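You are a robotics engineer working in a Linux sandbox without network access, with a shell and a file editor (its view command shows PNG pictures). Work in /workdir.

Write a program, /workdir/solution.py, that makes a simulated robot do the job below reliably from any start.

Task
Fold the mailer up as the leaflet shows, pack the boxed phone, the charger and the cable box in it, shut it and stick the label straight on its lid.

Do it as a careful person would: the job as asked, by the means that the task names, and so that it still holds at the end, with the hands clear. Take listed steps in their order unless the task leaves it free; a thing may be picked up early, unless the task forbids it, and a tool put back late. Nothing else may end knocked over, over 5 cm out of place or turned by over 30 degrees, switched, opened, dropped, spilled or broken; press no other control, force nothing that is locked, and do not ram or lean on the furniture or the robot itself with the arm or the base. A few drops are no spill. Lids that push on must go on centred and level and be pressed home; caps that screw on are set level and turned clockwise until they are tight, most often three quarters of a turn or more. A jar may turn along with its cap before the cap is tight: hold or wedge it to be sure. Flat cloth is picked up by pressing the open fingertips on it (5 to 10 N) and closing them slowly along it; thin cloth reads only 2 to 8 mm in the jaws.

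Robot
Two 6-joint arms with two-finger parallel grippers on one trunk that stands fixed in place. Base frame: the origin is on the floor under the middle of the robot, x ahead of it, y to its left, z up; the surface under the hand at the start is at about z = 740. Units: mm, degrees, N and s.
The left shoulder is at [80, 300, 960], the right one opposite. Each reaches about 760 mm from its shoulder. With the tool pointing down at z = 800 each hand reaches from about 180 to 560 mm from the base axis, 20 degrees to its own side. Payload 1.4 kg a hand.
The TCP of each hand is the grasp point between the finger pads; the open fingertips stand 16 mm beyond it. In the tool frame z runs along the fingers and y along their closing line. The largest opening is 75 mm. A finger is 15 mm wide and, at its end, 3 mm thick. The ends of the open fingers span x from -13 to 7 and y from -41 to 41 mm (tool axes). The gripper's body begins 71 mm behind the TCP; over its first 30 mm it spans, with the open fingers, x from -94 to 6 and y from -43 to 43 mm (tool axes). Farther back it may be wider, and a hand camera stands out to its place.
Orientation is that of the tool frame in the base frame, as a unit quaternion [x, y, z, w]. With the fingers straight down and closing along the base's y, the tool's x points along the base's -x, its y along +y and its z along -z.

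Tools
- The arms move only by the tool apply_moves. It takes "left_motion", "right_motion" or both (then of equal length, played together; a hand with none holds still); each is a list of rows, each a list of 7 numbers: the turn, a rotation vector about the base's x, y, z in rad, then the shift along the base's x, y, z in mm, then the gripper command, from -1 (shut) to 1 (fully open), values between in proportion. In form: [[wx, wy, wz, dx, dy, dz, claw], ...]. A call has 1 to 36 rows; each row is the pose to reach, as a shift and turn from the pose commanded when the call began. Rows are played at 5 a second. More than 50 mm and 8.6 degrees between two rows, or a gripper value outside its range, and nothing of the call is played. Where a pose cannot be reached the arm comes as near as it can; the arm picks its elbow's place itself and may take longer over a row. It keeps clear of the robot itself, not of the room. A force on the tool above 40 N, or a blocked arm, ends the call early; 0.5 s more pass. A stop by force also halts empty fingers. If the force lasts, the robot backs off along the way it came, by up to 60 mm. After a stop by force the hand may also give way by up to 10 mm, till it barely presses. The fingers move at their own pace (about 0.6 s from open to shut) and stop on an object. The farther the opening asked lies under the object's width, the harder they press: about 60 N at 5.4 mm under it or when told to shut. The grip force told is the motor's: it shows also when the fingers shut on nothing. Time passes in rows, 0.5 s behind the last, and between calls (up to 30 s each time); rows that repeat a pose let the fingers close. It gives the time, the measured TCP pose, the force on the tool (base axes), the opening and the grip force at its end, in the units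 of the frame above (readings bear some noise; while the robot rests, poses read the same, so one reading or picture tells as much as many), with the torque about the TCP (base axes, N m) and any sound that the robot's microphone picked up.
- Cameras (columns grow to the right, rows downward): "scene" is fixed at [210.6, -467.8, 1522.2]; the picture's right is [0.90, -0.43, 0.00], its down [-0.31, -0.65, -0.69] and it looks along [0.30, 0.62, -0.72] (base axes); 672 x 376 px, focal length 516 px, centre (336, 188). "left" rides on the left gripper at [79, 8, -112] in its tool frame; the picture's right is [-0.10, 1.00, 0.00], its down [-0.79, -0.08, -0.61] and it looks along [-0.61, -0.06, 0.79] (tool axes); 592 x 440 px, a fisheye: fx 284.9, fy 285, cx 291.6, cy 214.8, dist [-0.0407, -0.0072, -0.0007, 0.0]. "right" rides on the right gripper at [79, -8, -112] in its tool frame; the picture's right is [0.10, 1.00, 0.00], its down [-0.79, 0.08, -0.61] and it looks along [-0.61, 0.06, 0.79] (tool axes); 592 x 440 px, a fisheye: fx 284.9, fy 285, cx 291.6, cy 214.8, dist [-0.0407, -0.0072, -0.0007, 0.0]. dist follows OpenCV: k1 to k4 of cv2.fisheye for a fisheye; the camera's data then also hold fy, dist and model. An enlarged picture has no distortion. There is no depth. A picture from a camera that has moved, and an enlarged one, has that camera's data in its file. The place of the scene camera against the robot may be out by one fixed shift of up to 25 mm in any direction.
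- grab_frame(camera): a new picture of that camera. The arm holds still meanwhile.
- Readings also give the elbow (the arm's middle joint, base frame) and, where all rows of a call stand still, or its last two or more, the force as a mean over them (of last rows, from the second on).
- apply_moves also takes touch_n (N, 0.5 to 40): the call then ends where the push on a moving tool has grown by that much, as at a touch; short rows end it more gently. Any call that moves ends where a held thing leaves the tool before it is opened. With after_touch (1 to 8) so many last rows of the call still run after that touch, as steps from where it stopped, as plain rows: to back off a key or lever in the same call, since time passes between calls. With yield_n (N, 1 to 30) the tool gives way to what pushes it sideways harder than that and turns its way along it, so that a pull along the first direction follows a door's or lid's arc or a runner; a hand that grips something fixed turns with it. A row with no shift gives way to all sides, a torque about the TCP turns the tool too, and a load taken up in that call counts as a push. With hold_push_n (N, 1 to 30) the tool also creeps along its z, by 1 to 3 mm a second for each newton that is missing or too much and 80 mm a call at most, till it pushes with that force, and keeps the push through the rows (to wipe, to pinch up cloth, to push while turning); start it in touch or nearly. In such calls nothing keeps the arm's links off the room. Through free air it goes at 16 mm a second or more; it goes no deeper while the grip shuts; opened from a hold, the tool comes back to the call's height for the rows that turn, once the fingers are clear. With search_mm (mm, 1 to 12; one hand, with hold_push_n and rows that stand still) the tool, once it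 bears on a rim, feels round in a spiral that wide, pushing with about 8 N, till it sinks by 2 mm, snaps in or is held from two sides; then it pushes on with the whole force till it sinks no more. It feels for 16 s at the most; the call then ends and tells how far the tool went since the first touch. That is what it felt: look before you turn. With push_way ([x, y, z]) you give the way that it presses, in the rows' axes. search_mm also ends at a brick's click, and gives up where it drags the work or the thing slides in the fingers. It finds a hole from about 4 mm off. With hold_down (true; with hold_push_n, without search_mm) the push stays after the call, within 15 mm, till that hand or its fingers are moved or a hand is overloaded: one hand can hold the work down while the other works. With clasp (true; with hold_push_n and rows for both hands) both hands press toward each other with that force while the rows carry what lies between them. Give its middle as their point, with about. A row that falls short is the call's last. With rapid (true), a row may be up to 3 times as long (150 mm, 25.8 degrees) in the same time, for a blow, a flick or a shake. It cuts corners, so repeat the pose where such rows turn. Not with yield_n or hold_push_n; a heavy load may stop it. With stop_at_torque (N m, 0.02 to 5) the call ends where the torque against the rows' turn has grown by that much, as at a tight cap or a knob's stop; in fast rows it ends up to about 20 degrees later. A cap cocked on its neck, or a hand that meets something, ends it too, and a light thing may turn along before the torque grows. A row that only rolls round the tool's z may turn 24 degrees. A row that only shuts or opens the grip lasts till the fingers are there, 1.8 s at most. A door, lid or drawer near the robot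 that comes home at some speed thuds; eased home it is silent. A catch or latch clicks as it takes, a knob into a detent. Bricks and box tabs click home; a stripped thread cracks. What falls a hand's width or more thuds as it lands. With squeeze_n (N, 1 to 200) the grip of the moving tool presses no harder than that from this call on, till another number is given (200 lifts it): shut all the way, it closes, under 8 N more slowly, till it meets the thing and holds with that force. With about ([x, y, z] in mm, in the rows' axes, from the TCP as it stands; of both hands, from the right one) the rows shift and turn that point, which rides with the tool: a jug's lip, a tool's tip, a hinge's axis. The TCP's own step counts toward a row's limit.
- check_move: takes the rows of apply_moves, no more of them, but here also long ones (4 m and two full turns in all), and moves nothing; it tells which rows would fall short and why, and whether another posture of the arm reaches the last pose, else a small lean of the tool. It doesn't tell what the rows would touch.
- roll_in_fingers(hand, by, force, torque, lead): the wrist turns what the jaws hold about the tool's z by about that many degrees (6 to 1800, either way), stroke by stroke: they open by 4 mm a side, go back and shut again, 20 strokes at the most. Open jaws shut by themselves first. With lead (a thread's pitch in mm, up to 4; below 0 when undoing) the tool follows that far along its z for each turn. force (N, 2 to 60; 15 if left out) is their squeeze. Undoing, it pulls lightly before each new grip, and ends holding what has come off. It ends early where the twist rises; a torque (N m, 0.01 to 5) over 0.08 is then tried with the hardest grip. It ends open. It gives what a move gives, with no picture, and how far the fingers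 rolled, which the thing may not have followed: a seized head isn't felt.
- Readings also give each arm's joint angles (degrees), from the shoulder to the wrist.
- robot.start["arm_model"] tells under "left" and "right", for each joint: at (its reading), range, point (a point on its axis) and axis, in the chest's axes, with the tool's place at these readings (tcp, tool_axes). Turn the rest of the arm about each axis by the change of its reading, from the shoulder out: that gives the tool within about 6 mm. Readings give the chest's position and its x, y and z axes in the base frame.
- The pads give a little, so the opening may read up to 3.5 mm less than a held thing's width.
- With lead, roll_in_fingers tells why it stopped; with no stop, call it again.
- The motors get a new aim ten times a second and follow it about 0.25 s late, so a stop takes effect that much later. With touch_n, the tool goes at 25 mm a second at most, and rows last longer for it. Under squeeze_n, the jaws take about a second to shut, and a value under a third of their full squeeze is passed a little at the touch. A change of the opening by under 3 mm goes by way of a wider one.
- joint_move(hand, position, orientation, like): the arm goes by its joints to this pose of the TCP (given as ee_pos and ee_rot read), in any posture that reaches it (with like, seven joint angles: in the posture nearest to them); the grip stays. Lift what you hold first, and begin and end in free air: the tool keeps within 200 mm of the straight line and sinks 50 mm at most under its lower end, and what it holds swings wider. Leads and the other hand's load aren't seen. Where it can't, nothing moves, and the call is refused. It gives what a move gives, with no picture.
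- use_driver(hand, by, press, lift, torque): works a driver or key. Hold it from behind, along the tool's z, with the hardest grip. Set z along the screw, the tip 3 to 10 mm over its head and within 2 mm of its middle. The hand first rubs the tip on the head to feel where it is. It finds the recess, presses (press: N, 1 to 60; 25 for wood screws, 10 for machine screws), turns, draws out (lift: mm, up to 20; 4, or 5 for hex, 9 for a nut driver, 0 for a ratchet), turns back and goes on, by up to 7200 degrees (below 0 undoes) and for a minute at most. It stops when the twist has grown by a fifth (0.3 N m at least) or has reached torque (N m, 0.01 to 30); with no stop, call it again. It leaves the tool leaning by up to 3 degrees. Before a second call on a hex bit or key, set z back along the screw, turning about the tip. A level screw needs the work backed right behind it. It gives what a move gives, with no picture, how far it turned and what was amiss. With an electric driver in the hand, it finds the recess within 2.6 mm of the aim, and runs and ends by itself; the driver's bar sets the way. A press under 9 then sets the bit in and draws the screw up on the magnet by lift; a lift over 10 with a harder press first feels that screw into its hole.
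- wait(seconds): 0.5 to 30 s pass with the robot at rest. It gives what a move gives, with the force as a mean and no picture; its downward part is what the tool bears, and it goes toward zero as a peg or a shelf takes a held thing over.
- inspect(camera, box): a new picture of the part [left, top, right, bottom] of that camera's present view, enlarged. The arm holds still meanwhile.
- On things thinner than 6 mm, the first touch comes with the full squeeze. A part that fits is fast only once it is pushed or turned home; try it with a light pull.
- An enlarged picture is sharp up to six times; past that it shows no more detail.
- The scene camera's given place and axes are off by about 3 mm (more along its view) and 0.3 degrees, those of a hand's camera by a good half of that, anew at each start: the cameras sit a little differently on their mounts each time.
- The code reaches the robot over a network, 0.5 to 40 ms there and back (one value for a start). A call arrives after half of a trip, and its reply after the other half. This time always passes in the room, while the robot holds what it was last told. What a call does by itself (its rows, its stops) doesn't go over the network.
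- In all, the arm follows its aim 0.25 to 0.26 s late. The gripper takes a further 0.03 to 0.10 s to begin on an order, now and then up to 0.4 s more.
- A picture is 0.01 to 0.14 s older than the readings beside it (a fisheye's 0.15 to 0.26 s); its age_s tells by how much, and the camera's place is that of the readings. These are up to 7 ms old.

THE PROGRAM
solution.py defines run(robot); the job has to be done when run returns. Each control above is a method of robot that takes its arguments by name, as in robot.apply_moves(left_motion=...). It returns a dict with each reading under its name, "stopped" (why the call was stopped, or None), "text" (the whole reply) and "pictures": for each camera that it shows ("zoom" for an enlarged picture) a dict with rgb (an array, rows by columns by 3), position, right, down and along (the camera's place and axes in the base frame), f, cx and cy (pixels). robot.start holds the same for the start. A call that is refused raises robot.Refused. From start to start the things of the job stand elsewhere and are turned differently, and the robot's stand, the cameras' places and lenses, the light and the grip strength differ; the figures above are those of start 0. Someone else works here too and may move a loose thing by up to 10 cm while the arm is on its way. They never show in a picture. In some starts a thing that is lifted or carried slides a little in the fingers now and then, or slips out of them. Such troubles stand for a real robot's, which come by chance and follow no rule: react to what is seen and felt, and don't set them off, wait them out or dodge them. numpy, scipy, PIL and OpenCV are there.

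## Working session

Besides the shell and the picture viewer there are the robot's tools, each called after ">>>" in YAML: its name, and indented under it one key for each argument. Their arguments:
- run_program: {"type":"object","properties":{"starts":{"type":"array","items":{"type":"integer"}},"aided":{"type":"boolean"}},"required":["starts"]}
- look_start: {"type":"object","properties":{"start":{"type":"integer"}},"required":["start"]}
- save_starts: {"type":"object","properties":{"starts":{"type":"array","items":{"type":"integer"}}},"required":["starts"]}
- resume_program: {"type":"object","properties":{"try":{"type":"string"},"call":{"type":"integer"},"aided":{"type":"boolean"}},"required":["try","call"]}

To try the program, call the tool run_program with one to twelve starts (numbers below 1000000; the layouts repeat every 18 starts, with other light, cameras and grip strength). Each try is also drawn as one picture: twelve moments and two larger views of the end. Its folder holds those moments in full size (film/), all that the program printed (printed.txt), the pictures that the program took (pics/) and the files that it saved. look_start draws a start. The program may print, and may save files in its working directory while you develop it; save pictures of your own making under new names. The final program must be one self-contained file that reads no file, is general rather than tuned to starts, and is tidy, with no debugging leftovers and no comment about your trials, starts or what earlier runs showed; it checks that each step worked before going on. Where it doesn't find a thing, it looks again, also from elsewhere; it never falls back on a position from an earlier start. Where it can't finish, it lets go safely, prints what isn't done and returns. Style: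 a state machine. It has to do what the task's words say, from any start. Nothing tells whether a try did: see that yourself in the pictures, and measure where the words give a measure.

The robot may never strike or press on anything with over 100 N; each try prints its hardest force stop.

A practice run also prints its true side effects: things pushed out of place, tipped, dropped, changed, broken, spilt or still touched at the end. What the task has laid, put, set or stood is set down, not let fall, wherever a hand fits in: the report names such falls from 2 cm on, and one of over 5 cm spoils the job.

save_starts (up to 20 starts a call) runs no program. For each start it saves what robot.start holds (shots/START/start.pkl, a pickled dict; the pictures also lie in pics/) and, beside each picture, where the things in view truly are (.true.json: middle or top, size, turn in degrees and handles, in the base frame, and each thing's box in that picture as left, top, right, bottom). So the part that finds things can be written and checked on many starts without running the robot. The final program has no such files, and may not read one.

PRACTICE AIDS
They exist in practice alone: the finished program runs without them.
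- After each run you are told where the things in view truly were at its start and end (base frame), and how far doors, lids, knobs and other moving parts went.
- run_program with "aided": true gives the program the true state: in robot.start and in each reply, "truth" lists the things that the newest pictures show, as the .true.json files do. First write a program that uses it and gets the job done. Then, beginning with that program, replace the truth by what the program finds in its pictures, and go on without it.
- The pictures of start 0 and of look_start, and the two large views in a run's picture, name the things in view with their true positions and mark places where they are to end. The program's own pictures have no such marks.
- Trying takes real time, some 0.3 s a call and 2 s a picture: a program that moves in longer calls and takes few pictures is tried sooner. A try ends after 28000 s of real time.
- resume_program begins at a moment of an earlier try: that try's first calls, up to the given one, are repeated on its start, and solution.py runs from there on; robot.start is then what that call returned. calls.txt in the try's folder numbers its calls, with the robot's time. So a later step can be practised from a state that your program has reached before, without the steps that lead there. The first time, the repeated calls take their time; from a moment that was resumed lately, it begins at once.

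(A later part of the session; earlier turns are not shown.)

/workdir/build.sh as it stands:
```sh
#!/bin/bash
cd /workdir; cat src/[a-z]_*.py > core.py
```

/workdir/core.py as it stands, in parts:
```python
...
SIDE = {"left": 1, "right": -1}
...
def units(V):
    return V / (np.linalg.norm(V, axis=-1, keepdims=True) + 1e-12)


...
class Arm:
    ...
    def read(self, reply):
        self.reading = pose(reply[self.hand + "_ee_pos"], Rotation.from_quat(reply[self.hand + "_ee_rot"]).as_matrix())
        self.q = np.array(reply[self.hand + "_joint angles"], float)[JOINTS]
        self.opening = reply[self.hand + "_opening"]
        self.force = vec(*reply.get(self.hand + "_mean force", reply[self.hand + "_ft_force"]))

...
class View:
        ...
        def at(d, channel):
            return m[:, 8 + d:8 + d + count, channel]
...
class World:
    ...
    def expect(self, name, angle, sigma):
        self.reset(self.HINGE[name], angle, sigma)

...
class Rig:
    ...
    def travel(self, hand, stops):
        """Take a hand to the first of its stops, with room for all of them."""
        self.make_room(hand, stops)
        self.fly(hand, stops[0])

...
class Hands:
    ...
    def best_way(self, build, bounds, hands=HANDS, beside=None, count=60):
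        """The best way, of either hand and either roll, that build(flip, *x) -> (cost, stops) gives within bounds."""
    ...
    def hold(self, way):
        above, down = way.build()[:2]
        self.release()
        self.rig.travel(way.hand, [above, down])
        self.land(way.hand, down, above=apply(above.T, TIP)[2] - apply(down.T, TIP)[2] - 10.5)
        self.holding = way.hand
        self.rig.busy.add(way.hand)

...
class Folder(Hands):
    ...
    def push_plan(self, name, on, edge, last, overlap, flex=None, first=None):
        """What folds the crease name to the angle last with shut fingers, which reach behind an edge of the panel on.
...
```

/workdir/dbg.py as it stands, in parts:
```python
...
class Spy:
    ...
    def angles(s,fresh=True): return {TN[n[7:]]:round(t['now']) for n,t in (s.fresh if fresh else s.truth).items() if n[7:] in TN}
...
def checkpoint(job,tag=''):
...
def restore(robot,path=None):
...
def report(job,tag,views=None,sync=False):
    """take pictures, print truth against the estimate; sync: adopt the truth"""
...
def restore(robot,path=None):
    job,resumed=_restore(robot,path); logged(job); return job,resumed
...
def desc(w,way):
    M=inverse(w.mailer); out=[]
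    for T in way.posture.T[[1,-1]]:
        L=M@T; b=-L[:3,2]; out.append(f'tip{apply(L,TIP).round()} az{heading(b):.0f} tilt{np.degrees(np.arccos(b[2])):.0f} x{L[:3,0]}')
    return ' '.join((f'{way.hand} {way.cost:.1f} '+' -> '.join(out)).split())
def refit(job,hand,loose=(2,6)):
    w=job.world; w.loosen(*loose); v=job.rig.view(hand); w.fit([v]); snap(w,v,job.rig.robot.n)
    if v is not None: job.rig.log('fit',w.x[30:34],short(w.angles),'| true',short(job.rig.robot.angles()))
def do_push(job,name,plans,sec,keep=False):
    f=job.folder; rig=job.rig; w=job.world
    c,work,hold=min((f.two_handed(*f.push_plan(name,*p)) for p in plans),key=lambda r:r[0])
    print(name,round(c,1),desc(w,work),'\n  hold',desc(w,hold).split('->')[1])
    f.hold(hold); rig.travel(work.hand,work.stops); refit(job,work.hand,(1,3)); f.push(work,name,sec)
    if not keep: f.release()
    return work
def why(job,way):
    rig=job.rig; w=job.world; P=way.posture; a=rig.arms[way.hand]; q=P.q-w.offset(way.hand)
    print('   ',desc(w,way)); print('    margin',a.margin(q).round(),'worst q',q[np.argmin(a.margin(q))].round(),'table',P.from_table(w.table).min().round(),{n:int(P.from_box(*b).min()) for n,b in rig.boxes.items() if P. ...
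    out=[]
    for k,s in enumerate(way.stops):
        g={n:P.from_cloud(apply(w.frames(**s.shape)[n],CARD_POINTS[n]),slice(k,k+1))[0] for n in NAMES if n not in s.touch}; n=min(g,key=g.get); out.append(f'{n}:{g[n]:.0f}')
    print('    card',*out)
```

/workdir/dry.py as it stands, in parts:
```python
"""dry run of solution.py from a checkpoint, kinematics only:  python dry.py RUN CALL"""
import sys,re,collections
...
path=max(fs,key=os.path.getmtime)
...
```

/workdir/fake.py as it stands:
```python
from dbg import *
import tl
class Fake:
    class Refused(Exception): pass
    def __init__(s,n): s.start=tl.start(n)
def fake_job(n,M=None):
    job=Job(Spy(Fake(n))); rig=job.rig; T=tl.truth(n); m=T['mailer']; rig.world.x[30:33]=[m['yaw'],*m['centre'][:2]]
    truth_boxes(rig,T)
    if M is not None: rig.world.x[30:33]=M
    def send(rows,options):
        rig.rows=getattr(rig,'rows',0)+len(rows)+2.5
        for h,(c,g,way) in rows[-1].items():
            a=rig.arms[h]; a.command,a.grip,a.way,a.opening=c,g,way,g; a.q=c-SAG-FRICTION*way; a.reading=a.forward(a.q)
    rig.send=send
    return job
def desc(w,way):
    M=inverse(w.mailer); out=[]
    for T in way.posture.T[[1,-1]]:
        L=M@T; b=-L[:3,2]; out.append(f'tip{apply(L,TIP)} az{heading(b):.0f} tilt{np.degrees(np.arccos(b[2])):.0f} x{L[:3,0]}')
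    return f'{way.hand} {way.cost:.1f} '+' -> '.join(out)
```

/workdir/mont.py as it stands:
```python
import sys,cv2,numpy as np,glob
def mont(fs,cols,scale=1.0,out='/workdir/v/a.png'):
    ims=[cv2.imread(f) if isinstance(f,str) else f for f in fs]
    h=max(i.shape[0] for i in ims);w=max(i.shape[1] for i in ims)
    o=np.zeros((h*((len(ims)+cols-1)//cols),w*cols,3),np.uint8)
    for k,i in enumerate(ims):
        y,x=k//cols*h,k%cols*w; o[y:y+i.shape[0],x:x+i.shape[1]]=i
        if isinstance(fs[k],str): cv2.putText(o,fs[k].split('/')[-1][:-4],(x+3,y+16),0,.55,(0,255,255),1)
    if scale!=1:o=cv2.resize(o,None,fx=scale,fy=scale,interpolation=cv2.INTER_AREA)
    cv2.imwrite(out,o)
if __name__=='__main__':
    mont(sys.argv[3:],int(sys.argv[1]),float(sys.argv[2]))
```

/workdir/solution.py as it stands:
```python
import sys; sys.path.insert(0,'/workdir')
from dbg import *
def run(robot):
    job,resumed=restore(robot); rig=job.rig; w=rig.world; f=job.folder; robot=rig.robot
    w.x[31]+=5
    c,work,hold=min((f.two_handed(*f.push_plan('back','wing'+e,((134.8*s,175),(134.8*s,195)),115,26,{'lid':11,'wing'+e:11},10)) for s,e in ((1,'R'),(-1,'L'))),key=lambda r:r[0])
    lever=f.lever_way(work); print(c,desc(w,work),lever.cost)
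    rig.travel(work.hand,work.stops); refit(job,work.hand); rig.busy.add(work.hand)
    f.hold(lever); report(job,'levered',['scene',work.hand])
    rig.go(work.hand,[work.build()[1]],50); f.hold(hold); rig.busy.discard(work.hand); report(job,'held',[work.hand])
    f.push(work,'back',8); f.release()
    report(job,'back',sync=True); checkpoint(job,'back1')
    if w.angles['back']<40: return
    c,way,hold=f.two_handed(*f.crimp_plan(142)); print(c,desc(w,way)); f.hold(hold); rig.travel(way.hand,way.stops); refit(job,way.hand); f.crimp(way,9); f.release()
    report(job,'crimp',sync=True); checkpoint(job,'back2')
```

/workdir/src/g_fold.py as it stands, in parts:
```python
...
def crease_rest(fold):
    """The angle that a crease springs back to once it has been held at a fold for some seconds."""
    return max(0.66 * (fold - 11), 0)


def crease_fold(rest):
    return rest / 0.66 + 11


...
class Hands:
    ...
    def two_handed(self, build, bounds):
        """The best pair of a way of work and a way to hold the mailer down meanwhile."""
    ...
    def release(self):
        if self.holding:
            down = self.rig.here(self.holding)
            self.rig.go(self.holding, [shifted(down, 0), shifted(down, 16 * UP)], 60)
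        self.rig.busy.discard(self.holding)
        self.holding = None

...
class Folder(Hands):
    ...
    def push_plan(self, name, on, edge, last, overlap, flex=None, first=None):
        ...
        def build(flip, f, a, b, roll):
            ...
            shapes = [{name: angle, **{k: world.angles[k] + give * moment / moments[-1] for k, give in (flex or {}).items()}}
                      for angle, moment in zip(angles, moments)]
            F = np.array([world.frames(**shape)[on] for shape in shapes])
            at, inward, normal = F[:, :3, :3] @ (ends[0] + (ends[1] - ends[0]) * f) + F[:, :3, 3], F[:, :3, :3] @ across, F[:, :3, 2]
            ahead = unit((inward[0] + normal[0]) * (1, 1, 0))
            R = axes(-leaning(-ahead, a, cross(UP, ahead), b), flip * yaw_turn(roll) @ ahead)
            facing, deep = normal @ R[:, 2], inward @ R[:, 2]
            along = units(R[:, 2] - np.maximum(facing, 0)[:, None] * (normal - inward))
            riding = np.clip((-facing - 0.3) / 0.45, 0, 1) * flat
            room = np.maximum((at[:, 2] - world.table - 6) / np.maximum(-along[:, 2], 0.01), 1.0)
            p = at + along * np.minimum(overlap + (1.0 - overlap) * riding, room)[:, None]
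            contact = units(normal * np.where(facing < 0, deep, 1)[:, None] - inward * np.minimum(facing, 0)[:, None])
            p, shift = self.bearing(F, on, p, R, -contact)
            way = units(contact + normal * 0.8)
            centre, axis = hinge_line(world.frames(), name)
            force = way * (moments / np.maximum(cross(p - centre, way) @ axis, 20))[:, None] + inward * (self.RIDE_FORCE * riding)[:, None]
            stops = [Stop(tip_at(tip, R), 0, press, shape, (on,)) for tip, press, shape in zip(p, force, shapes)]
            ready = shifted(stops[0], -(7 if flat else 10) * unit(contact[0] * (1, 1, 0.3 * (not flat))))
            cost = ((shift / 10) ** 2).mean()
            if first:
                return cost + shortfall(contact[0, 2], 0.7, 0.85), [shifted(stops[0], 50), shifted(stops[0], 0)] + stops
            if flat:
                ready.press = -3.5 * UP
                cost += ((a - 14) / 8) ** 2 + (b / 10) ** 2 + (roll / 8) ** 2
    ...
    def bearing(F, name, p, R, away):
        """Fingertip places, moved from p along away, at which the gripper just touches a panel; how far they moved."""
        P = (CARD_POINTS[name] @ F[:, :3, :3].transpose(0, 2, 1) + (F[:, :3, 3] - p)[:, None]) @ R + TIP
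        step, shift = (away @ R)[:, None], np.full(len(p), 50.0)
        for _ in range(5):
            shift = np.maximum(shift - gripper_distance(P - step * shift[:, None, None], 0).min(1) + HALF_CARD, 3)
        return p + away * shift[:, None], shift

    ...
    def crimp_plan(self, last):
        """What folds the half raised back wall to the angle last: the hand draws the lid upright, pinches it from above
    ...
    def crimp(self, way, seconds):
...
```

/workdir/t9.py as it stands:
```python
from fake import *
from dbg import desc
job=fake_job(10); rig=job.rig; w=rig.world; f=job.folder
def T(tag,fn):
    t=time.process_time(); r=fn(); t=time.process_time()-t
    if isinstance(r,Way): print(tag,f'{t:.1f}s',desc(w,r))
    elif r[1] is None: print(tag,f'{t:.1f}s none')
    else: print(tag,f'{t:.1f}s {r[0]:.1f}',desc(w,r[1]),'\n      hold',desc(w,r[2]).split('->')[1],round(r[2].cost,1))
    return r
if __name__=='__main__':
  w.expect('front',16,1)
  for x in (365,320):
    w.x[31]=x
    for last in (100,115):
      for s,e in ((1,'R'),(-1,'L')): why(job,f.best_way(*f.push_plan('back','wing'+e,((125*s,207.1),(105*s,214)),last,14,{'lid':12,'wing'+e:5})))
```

>>> resume_program:
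  try: "044_start10"
  call: 42
  aided: true

```text
start 10: the program ran to its end; ended at 112 s after 22 calls; force stops 0; side effects: none; picture: runs/049_start10/film.png
truly, at the start (base frame, mm): mailer middle [359.0, -2.0, 741.0], turned -91.0 degrees; boxed phone middle [293.0, 288.0, 750.0], turned -84.0 degrees; mailer inside top [363.0, -2.0, 743.0], turned -91.0 degrees; charger middle [450.0, 286.0, 753.0], turned 91.0 degrees; cable box middle [505.0, 185.0, 749.0], turned 11.0 degrees; label middle [465.0, -295.0, 815.0], turned -103.0 degrees; mailer right outer wall middle [357.0, -128.0, 741.0], turned to -0.0 degrees (shut 90.0, open 0.0); mailer left inner wall middle [363.0, 190.0, 741.0], turned to 0.0 degrees (shut 90.0, open 0.0); mailer right front ear middle [272.0, -118.0, 741.0], turned to -0.0 degrees (shut 90.0, open 0.0); mailer right wall top middle [357.0, -160.0, 741.0], turned to 0.0 degrees (shut 90.0, open 0.0); mailer left wall top middle [362.0, 157.0, 741.0], turned to 0.0 degrees (shut 90.0, open 0.0); mailer front wall middle [273.0, 0.0, 741.0], turned to 0.0 degrees (shut 90.0, open 0.0); mailer right inner wall middle [356.0, -193.0, 741.0], turned to 0.0 degrees (shut 90.0, open 0.0); mailer left outer wall middle [362.0, 124.0, 741.0], turned to -0.0 degrees (shut 90.0, open 0.0); mailer left front ear middle [276.0, 118.0, 741.0], turned to -0.0 degrees (shut 90.0, open 0.0); mailer right back ear middle [443.0, -121.0, 741.0], turned to 0.0 degrees (shut 90.0, open 0.0)
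truly, at the end (base frame, mm): mailer middle [365.0, -3.0, 743.0], turned -92.0 degrees; boxed phone middle [293.0, 288.0, 750.0], turned -84.0 degrees; mailer inside top [369.0, -3.0, 745.0], turned -92.0 degrees; charger middle [450.0, 286.0, 753.0], turned 91.0 degrees; cable box middle [505.0, 185.0, 749.0], turned 11.0 degrees; label middle [465.0, -295.0, 815.0], turned -103.0 degrees; mailer left outer wall middle [369.0, 123.0, 743.0], turned to 0.5 degrees (shut 90.0, open 0.0); mailer left front ear middle [284.0, 118.0, 753.0], turned to 0.0 degrees (shut 90.0, open 0.0); mailer left wall top middle [370.0, 156.0, 744.0], turned to 0.0 degrees (shut 90.0, open 0.0); mailer front wall middle [280.0, 0.0, 753.0], turned to 14.1 degrees (shut 90.0, open 0.0); mailer left back ear middle [454.0, 113.0, 742.0], turned to 0.0 degrees (shut 90.0, open 0.0); mailer left inner wall middle [371.0, 188.0, 744.0], turned to 0.0 degrees (shut 90.0, open 0.0); mailer back wall middle [452.0, -5.0, 742.0], turned to 1.8 degrees (shut 90.0, open 0.0); mailer left lid wing middle [541.0, 97.0, 750.0], turned to 22.2 degrees (shut 90.0, open 0.0); mailer right outer wall middle [362.0, -129.0, 743.0], turned to 0.5 degrees (shut 90.0, open 0.0); mailer right front ear middle [277.0, -119.0, 753.0], turned to 0.1 degrees (shut 90.0, open 0.0)
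truly, parts that move: mailer right outer wall turns from 90 (shut) to 0 (open) degrees: -0 at the start, -0 to 1 on the way, 0.5 at the end; mailer left inner wall turns from 90 (shut) to 0 (open) degrees: 0 at the start, 0 to 0 on the way, 0 at the end; mailer right front ear turns from 90 (shut) to 0 (open) degrees: -0 at the start, -0 to 0.1 on the way, 0.1 at the end; mailer right wall top turns from 90 (shut) to 0 (open) degrees: 0 at the start, -0.1 to 0 on the way, -0.1 at the end; mailer left wall top turns from 90 (shut) to 0 (open) degrees: 0 at the start, 0 to 0 on the way, 0 at the end; mailer front wall turns from 90 (shut) to 0 (open) degrees: 0 at the start, 0 to 15.4 on the way, 14.1 at the end; mailer right inner wall turns from 90 (shut) to 0 (open) degrees: 0 at the start, 0 to 0 on the way, -0 at the end; mailer left outer wall turns from 90 (shut) to 0 (open) degrees: -0 at the start, -0 to 1.1 on the way, 0.5 at the end
2.0487045022827255 left 1.0 tip[-117. 194. 17.] az-173 tilt58 x[-0.1 -1. -0.3] -> tip[-111. -9. 108.] az-173 tilt58 x[-0.1 -1. -0.3] 0.013949537833780288
levered #49 true: front=10 [363, -2, 752, -91, 10] L[-167.9  187.6   41.1] R[  -2.2 -101.2    4. ]
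held #55 true: wingL=10 front=14 back=9 lid=5 [365, -1, 741, -92, 0] L[-117.6  199.1   19.2] R[-80.9 -15.7   1. ]
back #63 true: front=14 back=2 wingL=22 [365, -3, 743, -92, 2] L[-155.3  139.5  115. ] R[-75.7 -13.2  12. ]
== CK back1 call 64 t=112 cpu=6
```

```bash
cd /workdir; cat runs/049_start10/log.txt | cut -c1-220; python mont.py 4 0.6 runs/049_start10/film/*.png
```

```text
43 t69 fly<travel L[-160.2 190.7 44. ] e[-1.2 1.8 -0.2] felt[0 0 1] F13 | front=15 m[364, -1][-91, 0]
fit [-91.9 364.   -5.7 738.8] front=15 | true front=15
45 t72 fly<travel R[-4.6 -97.1 26.6] e[-2.9 2.6 1.9] felt[0 0 -1] F8 | front=15 m[364, -1][-91, 0]
46 t73 land<hold R[-1.5 -100.8 11.8] e[0.2 -1.2 4.5] felt[0 0 -2] F5 | front=11 m[364, -1][-91, 1]
47 t75 land<hold R[-2.2 -101.2 4. ] e[-0.5 -1.7 5.2] felt[0 0 -7] F13 | front=10 m[363, -2][-91, 10]
50 t77 L[-117.6 196.3 22.3] e[-0.5 2.6 4.6] felt[0 0 0] F14 R[-2.3 -101.2 4. ] e[-0.5 -1.7 5.2] felt[0 0 -7] F13 | front=10 m[363, -2][-91, 10]
51 t79 release<hold R[-2.3 -100.1 13.1] e[-0.6 -0.5 -1.7] felt[0 0 1] F4 | front=14 m[363, -2][-91, 9]
52 t83 fly<travel R[-76.4 -17. 15.9] e[1.9 -4.7 -3.3] felt[-1 2 -1] F2 | front=14 m[363, -2][-91, 9]
53 t84 land<hold R[-79.3 -12.8 12.3] e[-1. -0.5 3.6] felt[-1 2 -1] F9 | wingL=4 front=14 back=2 lid=2 m[364, -2][-92, 7]
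54 t87 land<hold R[-80.9 -15.7 1. ] e[-2.7 -3.4 0.8] felt[-1 2 -18] F20 | wingL=10 front=14 back=9 lid=5 m[365, -1][-92, 0]
56 t88 push L[-119.5 200.6 17.3] e[-2.4 6.9 -0.3] felt[0 -1 1] F3 R[-80.8 -15.7 0.9] e[-2.5 -3.4 0.7] felt[-1 2 -18] F21 | wingL=9 front=14 back=8 lid=5 m[365, -1][-92, 0]
57 t94 braced<push L[-110.4 -24.7 102.9] e[0.7 -16.1 -5.3] felt[0 0 -1] F7 R[-80.7 -14.7 1.2] e[-2.4 -2.5 1. ] felt[-1 3 -17] F21 | front=14 back=2 wingL=22 m[365, -1][-92, 0]
58 t95 settle<push L[-110.6 -7.3 110.2] e[0.5 1.3 2. ] felt[0 0 0] F3 R[-80.7 -14.7 1.2] e[-2.4 -2.5 1. ] felt[-1 3 -17] F20 | front=14 back=2 wingL=22 m[365, -1][-92, 0]
59 t96 settle<push L[-111.2 -9.7 107.6] e[-0.1 -1.2 -0.5] felt[0 0 0] F7 R[-80.7 -14.7 1.3] e[-2.4 -2.5 1.1] felt[-1 3 -17] F21 | front=14 back=2 wingL=22 m[365, -1][-92, 0]
61 t109 braced<push L[-155.3 140.1 114.4] e[-1.6 -0.4 -3.1] felt[0 0 0] F4 R[-81.2 -15.2 1. ] e[-3. -2.9 0.8] felt[-1 2 -18] F20 | front=14 back=2 wingL=22 m[366, -1][-92, 0]
62 t111 release R[-75.7 -13.2 12. ] e[2.5 -0.9 -4.2] felt[0 0 0] F7 | front=14 back=2 wingL=22 m[365, -3][-92, 2]
```

View /workdir/v/a.png

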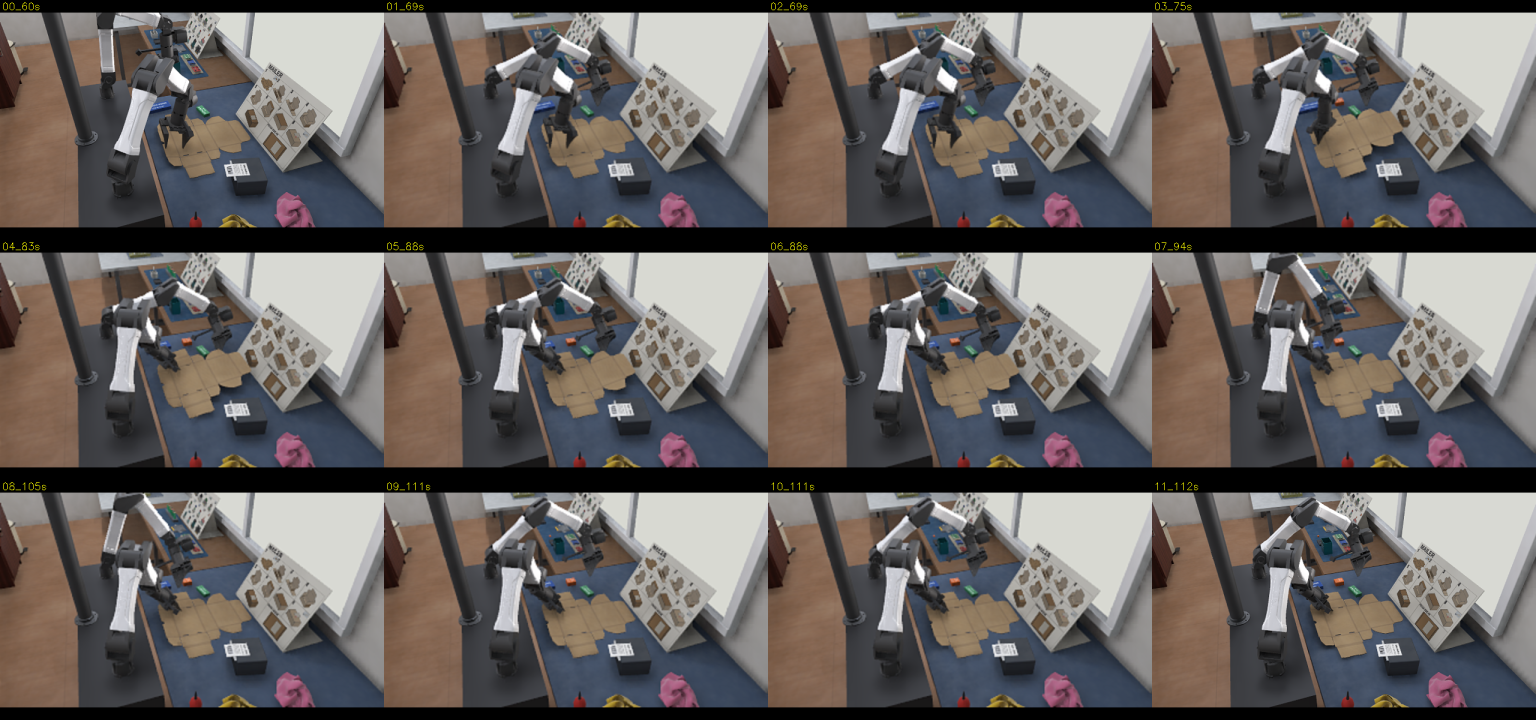

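```bash
cd /workdir
cat > t10.py <<'EOF'
from t9 import *
w.expect('front',16,1)
for x in (365,330,300):
    w.x[31]=x; print(x)
    for s,e in ((1,'R'),(-1,'L')):
      for on,edge,flex in (('flap',((80.4*s,234),(80.4*s,256)),{'lid':12,'flap':2}),('wing'+e,((108*s,213),(95*s,217.4)),{'lid':12,'wing'+e:6})):
        p=f.push_plan('back',on,edge,115,22,flex,9)
        way=f.best_way(*p); print(on,desc(w,way))
        if way.cost>10 and x==365: why(job,way)
EOF
python t10.py
```

```text
365
flap right 2.5 tip[ 68. 257. 29.] az-22 tilt57 x[-0.3 -1. -0.2] -> tip[ 62. -37. 158.] az-22 tilt57 x[-0.3 -1. -0.2]
wingR right 172.1 tip[ 89. 219. 21.] az-8 tilt53 x[-0.3 -0.9 0.2] -> tip[ 89. -14. 121.] az-8 tilt53 x[-0.3 -0.9 0.2]
    right 172.1 tip[ 89. 219. 21.] az-8 tilt53 x[-0.3 -0.9 0.2] -> tip[ 89. -14. 121.] az-8 tilt53 x[-0.3 -0.9 0.2]
    margin [18. 15. 15. 24. 24. 24. 25. 25. 26.] worst q [ 5. 81. 39. 43. 39. 39.] table 15.0 {'feeder': 7}
    card lid:43 lid:7 lid:7 lid:7 lid:6 lid:5 lid:2 lid:1 lid:0
flap left 1.5 tip[-67. 254. 29.] az-154 tilt65 x[ 0.3 -0.9 -0.2] -> tip[-63. -32. 155.] az-154 tilt65 x[ 0.3 -0.9 -0.2]
wingL left 143.6 tip[-85. 218. 21.] az-179 tilt56 x[-0.5 -0.2 -0.8] -> tip[-85. -13. 124.] az-179 tilt56 x[-0.5 -0.2 -0.8]
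    left 143.6 tip[-85. 218. 21.] az-179 tilt56 x[-0.5 -0.2 -0.8] -> tip[-85. -13. 124.] az-179 tilt56 x[-0.5 -0.2 -0.8]
    margin [ 8. 13. 13. 20. 20. 21. 21. 21. 22.] worst q [  6.  76.  32.  64.  34. -69.] table 5.0 {}
    card lid:39 lid:-2 lid:-2 lid:-1 lid:-2 lid:1 lid:2 lid:1 lid:1
330
flap right 5.4 tip[ 68. 235. 22.] az-12 tilt52 x[-0.2 -1. 0. ] -> tip[ 61. -27. 144.] az-12 tilt52 x[-0.2 -1. 0. ]
wingR right 150.6 tip[ 85. 218. 19.] az1 tilt49 x[-0.2 -0.9 0.3] -> tip[ 85. -13. 123.] az1 tilt49 x[-0.2 -0.9 0.3]
flap left 3.1 tip[-65. 236. 25.] az-169 tilt62 x[ 0. -1. -0.3] -> tip[-60. -28. 146.] az-169 tilt62 x[ 0. -1. -0.3]
wingL left 134.0 tip[-85. 220. 18.] az176 tilt53 x[-0.6 -0. -0.8] -> tip[-85. -14. 123.] az176 tilt53 x[-0.6 -0. -0.8]
300
flap right 3.3 tip[ 68. 254. 27.] az-9 tilt50 x[ 0. -1. -0.2] -> tip[ 61. -42. 159.] az-9 tilt50 x[ 0. -1. -0.2]
wingR right 146.4 tip[ 92. 214. 16.] az10 tilt39 x[-0.3 -0.9 0.3] -> tip[ 92. -13. 119.] az10 tilt39 x[-0.3 -0.9 0.3]
flap left 1.3 tip[-65. 246. 28.] az-175 tilt59 x[-0. -1. -0.2] -> tip[-60. -37. 156.] az-175 tilt59 x[-0. -1. -0.2]
wingL left 125.1 tip[-89. 214. 16.] az165 tilt51 x[-0.7 -0.2 -0.7] -> tip[-89. -14. 121.] az165 tilt51 x[-0.7 -0.2 -0.7]
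```

```bash
cd /workdir; python - <<'EOF'
s=open('solution.py').read()
s=s.replace("""'wing'+e,((134.8*s,175),(134.8*s,195)),115,26,{'lid':11,'wing'+e:11},10)""","""'flap',((80.4*s,238),(80.4*s,254)),118,28,{'lid':12,'flap':2},8)""")
s=s.replace("report(job,'levered',['scene',work.hand])","").replace("; report(job,'held',[work.hand])","").replace("f.hold(lever); ","f.hold(lever)")
open('solution.py','w').write(s)
EOF
python dry.py 044_start10 42
```

```text
5.086687539718129 left 3.1 tip[-65. 263. 20.] az-150 tilt59 x[ 0.4 -0.9 -0.1] -> tip[-59. -40. 149.] az-150 tilt59 x[ 0.4 -0.9 -0.1] 0.011058448739107721
back
1.966671368715323 right 1.4 tip[-10. 111. 179.] az-0 tilt29 x[ 0.9 -0. -0.5] -> tip[ 16. 118. 219.] az-0 tilt29 x[ 0.9 -0. -0.5]
crimp
dry ok 11.242487681
```

>>> resume_program:
  try: "044_start10"
  call: 42
  aided: true

```text
start 10: the program ran to its end; ended at 181 s after 37 calls; force stops 0; side effects: none; picture: runs/050_start10/film.png
truly, at the start (base frame, mm): mailer middle [359.0, -2.0, 741.0], turned -91.0 degrees; boxed phone middle [293.0, 288.0, 750.0], turned -84.0 degrees; mailer inside top [363.0, -2.0, 743.0], turned -91.0 degrees; charger middle [450.0, 286.0, 753.0], turned 91.0 degrees; cable box middle [505.0, 185.0, 749.0], turned 11.0 degrees; label middle [465.0, -295.0, 815.0], turned -103.0 degrees; mailer right outer wall middle [357.0, -128.0, 741.0], turned to -0.0 degrees (shut 90.0, open 0.0); mailer left inner wall middle [363.0, 190.0, 741.0], turned to 0.0 degrees (shut 90.0, open 0.0); mailer right front ear middle [272.0, -118.0, 741.0], turned to -0.0 degrees (shut 90.0, open 0.0); mailer right wall top middle [357.0, -160.0, 741.0], turned to 0.0 degrees (shut 90.0, open 0.0); mailer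 left wall top middle [362.0, 157.0, 741.0], turned to 0.0 degrees (shut 90.0, open 0.0); mailer front wall middle [273.0, 0.0, 741.0], turned to 0.0 degrees (shut 90.0, open 0.0); mailer right inner wall middle [356.0, -193.0, 741.0], turned to 0.0 degrees (shut 90.0, open 0.0); mailer left outer wall middle [362.0, 124.0, 741.0], turned to -0.0 degrees (shut 90.0, open 0.0); mailer left front ear middle [276.0, 118.0, 741.0], turned to -0.0 degrees (shut 90.0, open 0.0); mailer right back ear middle [443.0, -121.0, 741.0], turned to 0.0 degrees (shut 90.0, open 0.0)
truly, at the end (base frame, mm): mailer middle [370.0, -4.0, 741.0], turned -93.0 degrees; boxed phone middle [293.0, 288.0, 750.0], turned -84.0 degrees; mailer inside top [374.0, -4.0, 743.0], turned -93.0 degrees; charger middle [450.0, 286.0, 753.0], turned 91.0 degrees; cable box middle [505.0, 185.0, 749.0], turned 11.0 degrees; label middle [465.0, -295.0, 815.0], turned -103.0 degrees; mailer left front ear middle [291.0, 119.0, 748.0], turned to 0.0 degrees (shut 90.0, open 0.0); mailer left outer wall middle [376.0, 122.0, 742.0], turned to 0.2 degrees (shut 90.0, open 0.0); mailer tuck flap middle [507.0, -10.0, 919.0], turned to 1.1 degrees (shut 90.0, open 0.0); mailer left wall top middle [378.0, 155.0, 742.0], turned to 0.0 degrees (shut 90.0, open 0.0); mailer front wall middle [284.0, 1.0, 749.0], turned to 14.2 degrees (shut 90.0, open 0.0); mailer left back ear middle [440.0, 112.0, 769.0], turned to -1.0 degrees (shut 90.0, open 0.0); mailer left inner wall middle [379.0, 187.0, 742.0], turned to 0.0 degrees (shut 90.0, open 0.0); mailer lid middle [467.0, -8.0, 848.0], turned to -16.9 degrees (shut 90.0, open 0.0); mailer back wall middle [434.0, -7.0, 770.0], turned to 77.6 degrees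 (shut 90.0, open 0.0); mailer right lid wing middle [463.0, -115.0, 848.0], turned to -1.1 degrees (shut 90.0, open 0.0)
truly, parts that move: mailer right outer wall turns from 90 (shut) to 0 (open) degrees: -0 at the start, -0 to 0.7 on the way, 0.6 at the end; mailer left inner wall turns from 90 (shut) to 0 (open) degrees: 0 at the start, 0 to 0 on the way, 0 at the end; mailer right front ear turns from 90 (shut) to 0 (open) degrees: -0 at the start, -0 to -0 on the way, 0 at the end; mailer right wall top turns from 90 (shut) to 0 (open) degrees: 0 at the start, -0.1 to 0 on the way, -0.1 at the end; mailer left wall top turns from 90 (shut) to 0 (open) degrees: 0 at the start, 0 to 0 on the way, 0 at the end; mailer front wall turns from 90 (shut) to 0 (open) degrees: 0 at the start, 0 to 15.4 on the way, 14.2 at the end; mailer right inner wall turns from 90 (shut) to 0 (open) degrees: 0 at the start, 0 to 0 on the way, -0 at the end; mailer left outer wall turns from 90 (shut) to 0 (open) degrees: -0 at the start, -0 to 0.5 on the way, 0.2 at the end
5.086687539718129 left 3.1 tip[-65. 263. 20.] az-150 tilt59 x[ 0.4 -0.9 -0.1] -> tip[-59. -40. 149.] az-150 tilt59 x[ 0.4 -0.9 -0.1] 0.011058448739107721
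back #61 true: front=14 back=68 [367, 0, 741, -93, 0] L[-99.1 173.5 160.1] R[ 71.2 -22.7  17.1]
  mailer moved [-91.6 361.3  -1.4]
== CK back1 call 62 t=128 cpu=8
2.0684753965415155 right 1.5 tip[-10. 118. 177.] az-0 tilt31 x[ 0.9 -0. -0.5] -> tip[ 17. 118. 219.] az-0 tilt31 x[ 0.9 -0. -0.5]
crimp #78 true: front=14 lid=-17 back=78 [370, -4, 741, -93, 0] L[-80.5 -28.7  15.3] R[ 16.  118.8 222.4]
  mailer moved [-93.4 363.8  -6.3]
== CK back2 call 79 t=181 cpu=12
```

```bash
cd /workdir; cat runs/050_start10/log.txt | cut -c1-220; python mont.py 4 0.6 runs/050_start10/film/*.png
```

```text
43 t72 fly<park R[289.4 -34.8 174.2] e[-0.2 -0.8 0.7] felt[0 0 0] F6 o72.8/0 | m[364, -1][-91, 0]
44 t75 fly<travel L[-104.2 241.9 44.4] e[-1.5 0.6 -0.7] felt[0 0 1] F10 | m[364, -1][-91, 0]
fit [-91.6 361.3  -1.4 738.9] front=15 | true 
46 t82 fly<travel R[-3.1 -97. 27.4] e[-4. 0.6 2.6] felt[0 0 -1] F8 | front=15 m[364, -1][-91, 0]
47 t83 land<hold R[1.2 -98.4 11.7] e[0.3 -1. 4.4] felt[0 0 -2] F5 | front=11 m[364, -2][-91, 2]
48 t85 land<hold R[-1.2 -97.7 5. ] e[-2.1 -0.3 6.2] felt[0 1 -8] F12 | front=10 m[364, 0][-91, 10]
49 t87 L[-66. 264.4 23.8] e[-0.6 1.7 4.5] felt[0 0 0] F13 R[-1.3 -97.7 4.9] e[-2.2 -0.3 6.1] felt[0 1 -8] F12 | front=10 m[364, 0][-91, 10]
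50 t88 release<hold R[0.2 -97.3 13.8] e[-0.7 0.1 -1. ] felt[0 0 0] F4 | front=14 m[364, -1][-91, 6]
51 t96 fly<travel R[74.2 -24.7 15.7] e[3.4 -4.9 -3.7] felt[-2 2 -2] F5 | front=14 m[365, -1][-92, 6]
52 t96 land<hold R[70.2 -16.7 9.8] e[-0.7 3.2 1. ] felt[1 -1 1] F5 | front=14 m[365, -1][-92, 6]
53 t100 land<hold R[70.5 -24.1 -4.3] e[-0.3 -4.3 -4.7] felt[2 -1 -13] F16 | front=14 lid=4 back=5 m[366, 0][-92, 0]
54 t101 push L[-67.1 266.1 19.4] e[-1.7 3.3 0.1] felt[0 -1 1] F4 R[70.5 -24.1 -4.4] e[-0.3 -4.3 -4.8] felt[2 -1 -13] F17 | front=14 lid=4 back=5 m[366, 0][-92, 0]
55 t108 braced<push L[-63.9 -18.9 153.4] e[-4.7 20.6 4.2] felt[3 0 -1] F7 R[70.2 -21.6 -3.6] e[-0.6 -1.7 -4. ] felt[2 1 -13] F19 | front=14 back=116 lid=7 m[367, -1][-93, 0]
56 t110 braced<push L[-62.4 -45.7 142.3] e[-3.2 -6.1 -6.8] felt[2 0 -1] F8 R[70.2 -21.9 -3.7] e[-0.6 -2. -4.1] felt[2 0 -13] F18 | front=14 back=125 lid=7 m[367, -1][-93, 0]
57 t111 settle<push L[-59.9 -41.2 148.5] e[-0.7 -1.6 -0.7] felt[2 0 0] F7 R[70.2 -21.8 -3.7] e[-0.6 -1.9 -4.1] felt[2 0 -13] F17 | front=14 back=124 lid=6 m[367, -1][-93, 0]
59 t124 braced<push L[-99.1 174.4 160.1] e[-0.5 2.1 -1.6] felt[0 0 0] F7 R[69.9 -22. -3.8] e[-0.9 -2.2 -4.2] felt[2 -1 -13] F16 | front=14 back=68 m[367, -1][-93, 0]
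60 t126 release R[71.2 -22.7 17.1] e[0.4 -2.8 0.7] felt[-3 3 -4] F8 | front=14 back=68 m[367, 0][-93, 0]
63 t138 fly<park R[289.3 -33.1 174.5] e[-0.4 1.2 0.9] felt[0 0 -1] F3 | back=68 m[367, 0][-93, 0]
64 t144 fly<travel L[-77. -23.7 15.3] e[-3.1 -3.3 -3.6] felt[0 0 1] F3 | front=14 back=68 m[367, 0][-93, 0]
65 t145 land<hold L[-72.6 -16. 9.9] e[1.3 4.4 1.6] felt[0 -1 2] F5 | front=14 back=68 m[367, 0][-93, 0]
66 t148 land<hold L[-78.4 -23.5 -1.6] e[-4.5 -3. -1.4] felt[1 1 -19] F21 | front=14 back=67 m[370, -3][-93, 0]
67 t153 fly<travel L[-77.3 -23.5 -1.9] e[-3.4 -3.1 -1.8] felt[1 1 -19] F20 R[15.8 118.8 225.7] e[-0.9 0.6 2.9] felt[0 0 0] F15 o75.0/0 | front=14 back=67 m[370, -3][-93, 0]
fit [-93.4 363.8  -6.3 738.9] front=14 back=69 lid=2 | true front=14 back=67
69 t155 crimp L[-81.6 -28.6 -1.7] e[-3.5 -3.1 -1.7] felt[1 1 -18] F22 R[7.7 62.8 160.9] e[0.1 0.1 -2.4] felt[0 0 1] F10 o23.6/0 | lid=2 front=14 back=84 m[370, -3][-93, 0]
70 t157 crimp L[-81.6 -28.6 -1.6] e[-3.5 -3.1 -1.6] felt[1 1 -18] F21 R[7.6 63.1 160.3] e[0.1 0.5 -2.9] felt[0 -1 1] F10 o2.4/36 | lid=3 front=14 back=87 m[370, -3][-93, 0]
71 t160 crimp L[-81.5 -28.5 -1.6] e[-3.4 -3. -1.6] felt[0 1 -19] F22 R[7.1 -10.6 136.6] e[-0.4 -14.2 -3.9] felt[1 -4 -10] F12 o4.2/36 | flap=-11 lid=-34 beL=-4 front=14 back=137 m[370, -3][-93, 0]
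72 t161 settle<crimp L[-81.4 -28.5 -1.6] e[-3.3 -3. -1.6] felt[0 1 -19] F21 R[7.7 -7.3 137. ] e[0.2 -10.9 -3.5] felt[1 -3 -8] F12 o4.0/36 | flap=-10 lid=-36 beL=-7 front=14 back=138 m[370, -3][-93, 0]
73 t162 settle<crimp L[-81.4 -28.5 -1.6] e[-3.3 -3. -1.6] felt[0 1 -19] F20 R[7.9 0.2 138.4] e[0.4 -3.4 -2.1] felt[2 -2 -8] F11 o3.4/31 | flap=-7 lid=-40 beL=-7 front=14 back=138 m[370, -3][-93, 0]
75 t174 crimp L[-80.8 -28.6 -1.2] e[-2.8 -3.1 -1.2] felt[0 1 -19] F22 R[7.1 55. 160.3] e[-0.4 -0.5 -3.2] felt[1 0 1] F10 o2.4/32 | lid=-11 front=14 back=100 m[370, -4][-93, 0]
76 t177 crimp L[-80.8 -28.6 -1.2] e[-2.8 -3.1 -1.2] felt[0 1 -18] F21 R[15.4 119.4 222.4] e[-1.3 1.7 3.6] felt[0 0 0] F3 o75.0/0 | front=14 back=78 lid=-17 m[370, -4][-93, 0]
77 t180 release L[-80.5 -28.7 15.3] e[-2.4 -3.2 -0.7] felt[2 3 -5] F5 | front=14 lid=-17 back=78 m[370, -4][-93, 0]
```

View /workdir/v/a.png

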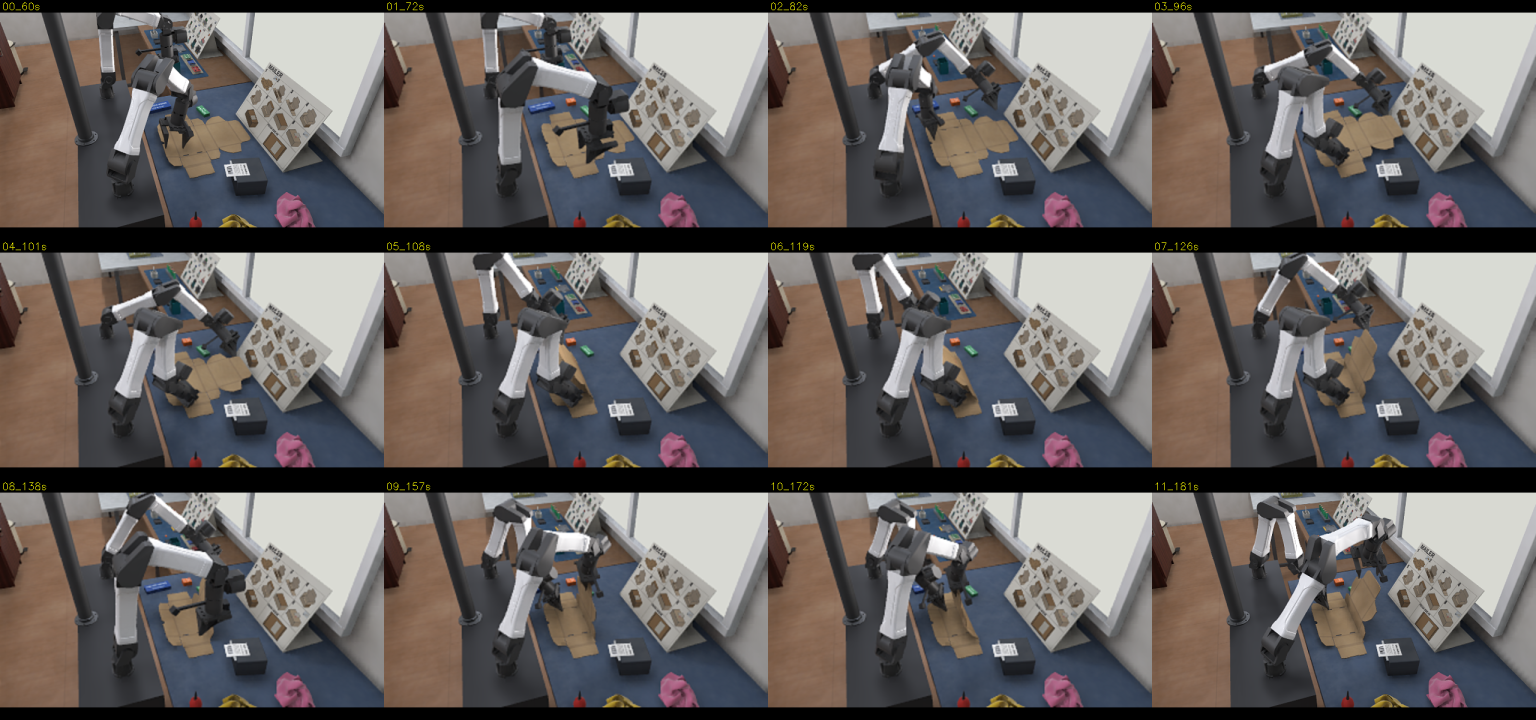

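```bash
cd /workdir
sed -i 's/max(0.66 \* (fold - 11), 0)/max(0.63 * (fold - 11), 0)/; s/rest \/ 0.66 + 11/rest \/ 0.63 + 11/' src/g_fold.py; ./build.sh
cat > solution.py <<'EOF'
import sys; sys.path.insert(0,'/workdir')
from dbg import *
def run(robot):
    job,resumed=restore(robot); rig=job.rig; w=rig.world; f=job.folder; robot=rig.robot
    c,way,hold=f.two_handed(*f.crimp_plan(152)); print(c,desc(w,way)); f.hold(hold); rig.travel(way.hand,way.stops); refit(job,way.hand); f.crimp(way,9); f.release()
    report(job,'crimp',sync=True)
    do_push(job,'front',[('front',((-80,-116.3),(-20,-116.3)),148,14),('front',((80,-116.3),(20,-116.3)),148,14)],9)
    report(job,'front',sync=True); checkpoint(job,'walls')
    if w.angles['front']<60: return
    for wall,t in (('back',1),('front',-1)):
      for s,e in ((1,'R'),(-1,'L')):
        n=wall+' ear'+e
        do_push(job,n,[(n,((146.3*s,72*t),(146.3*s,95*t)),141,14)],6)
        report(job,n,sync=True)
    checkpoint(job,'ears')
EOF
python dry.py 050_start10 79
```

```text
3.2071649547561436 right 1.5 tip[ -9. 128. 171.] az-0 tilt30 x[ 0.9 -0. -0.5] -> tip[ 18. 106. 224.] az-0 tilt30 x[ 0.9 -0. -0.5]
crimp
front 12.9 left 5.1 tip[ -11. -128. 3.] az-167 tilt47 x[-0.7 -0.1 -0.7] -> tip[-12. -18. 28.] az-167 tilt47 x[-0.7 -0.1 -0.7] 
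  hold  tip[34. 11. 6.] az-1 tilt48 x[ 0.6 0.5 -0.6]
front
back earR 1.5 right 1.2 tip[149. 77. 29.] az-44 tilt55 x[ 0.4 -0.4 -0.8] -> tip[63. 28. 30.] az-44 tilt55 x[ 0.4 -0.4 -0.8] 
  hold  tip[-42. -20. 3.] az-125 tilt21 x[ 0.1 -1. -0.3]
back earR
back earL 1.4 left 1.3 tip[-151. 79. 27.] az-138 tilt47 x[ 0.7 -0.7 0. ] -> tip[-61. 28. 27.] az-138 tilt47 x[ 0.7 -0.7 0. ] 
  hold  tip[ 16. -30. 3.] az-43 tilt12 x[ 0.1 -1. -0.1]
back earL
front earR 2.5 right 1.6 tip[143. -79. 28.] az22 tilt50 x[ 0.6 0.1 -0.8] -> tip[ 60. -26. 27.] az22 tilt50 x[ 0.6 0.1 -0.8] 
  hold  tip[-53. -17. 3.] az-131 tilt18 x[ 0.1 -1. -0.2]
front earR
front earL 4.2 left 3.8 tip[-150. -78. 25.] az149 tilt33 x[ 0.8 -0.1 0.5] -> tip[-58. -27. 27.] az149 tilt33 x[ 0.8 -0.1 0.5] 
  hold  tip[ 30. -14. 2.] az-60 tilt16 x[-0.7 -0.7 -0.1]
front earL
dry ok 48.547175114
```

```bash
cd /workdir; python - <<'EOF'
s=open('src/g_fold.py').read()
old=s[s.index("            riding = np.clip((-facing - 0.3)"):s.index("            p, shift = self.bearing(")]
new='''            contact = units(normal * np.where(facing < 0, deep, 1)[:, None] - inward * np.minimum(facing, 0)[:, None])
            riding = np.clip((0.95 - (contact * normal).sum(1)) / 0.3, 0, 1)
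            room = np.clip((at[:, 2] - world.table - 5) / np.maximum(-along[:, 2], 0.01), 1.0, overlap)
            p = at + along * (room + (room[0] - room) * riding)[:, None]
'''
s=s.replace(old,new).replace("inward * (self.RIDE_FORCE * riding)[:, None]","inward * (self.RIDE_FORCE * flat * riding)[:, None]")
open('src/g_fold.py','w').write(s)
EOF
./build.sh; sed -i 's/^    report(job,.front.,sync=True); checkpoint(job,.walls.)/&/' solution.py; python dry.py 050_start10 79 | head -5
```

```text
3.2071649547561436 right 1.5 tip[ -9. 128. 171.] az-0 tilt30 x[ 0.9 -0. -0.5] -> tip[ 18. 106. 224.] az-0 tilt30 x[ 0.9 -0. -0.5]
crimp
front 10.7 left 5.4 tip[ -31. -130. 1.] az-166 tilt40 x[-0.7 -0.2 -0.6] -> tip[-33. -20. 28.] az-166 tilt40 x[-0.7 -0.2 -0.6] 
  hold  tip[24. 3. 6.] az7 tilt48 x[ 0.6 0.3 -0.7]
front
```

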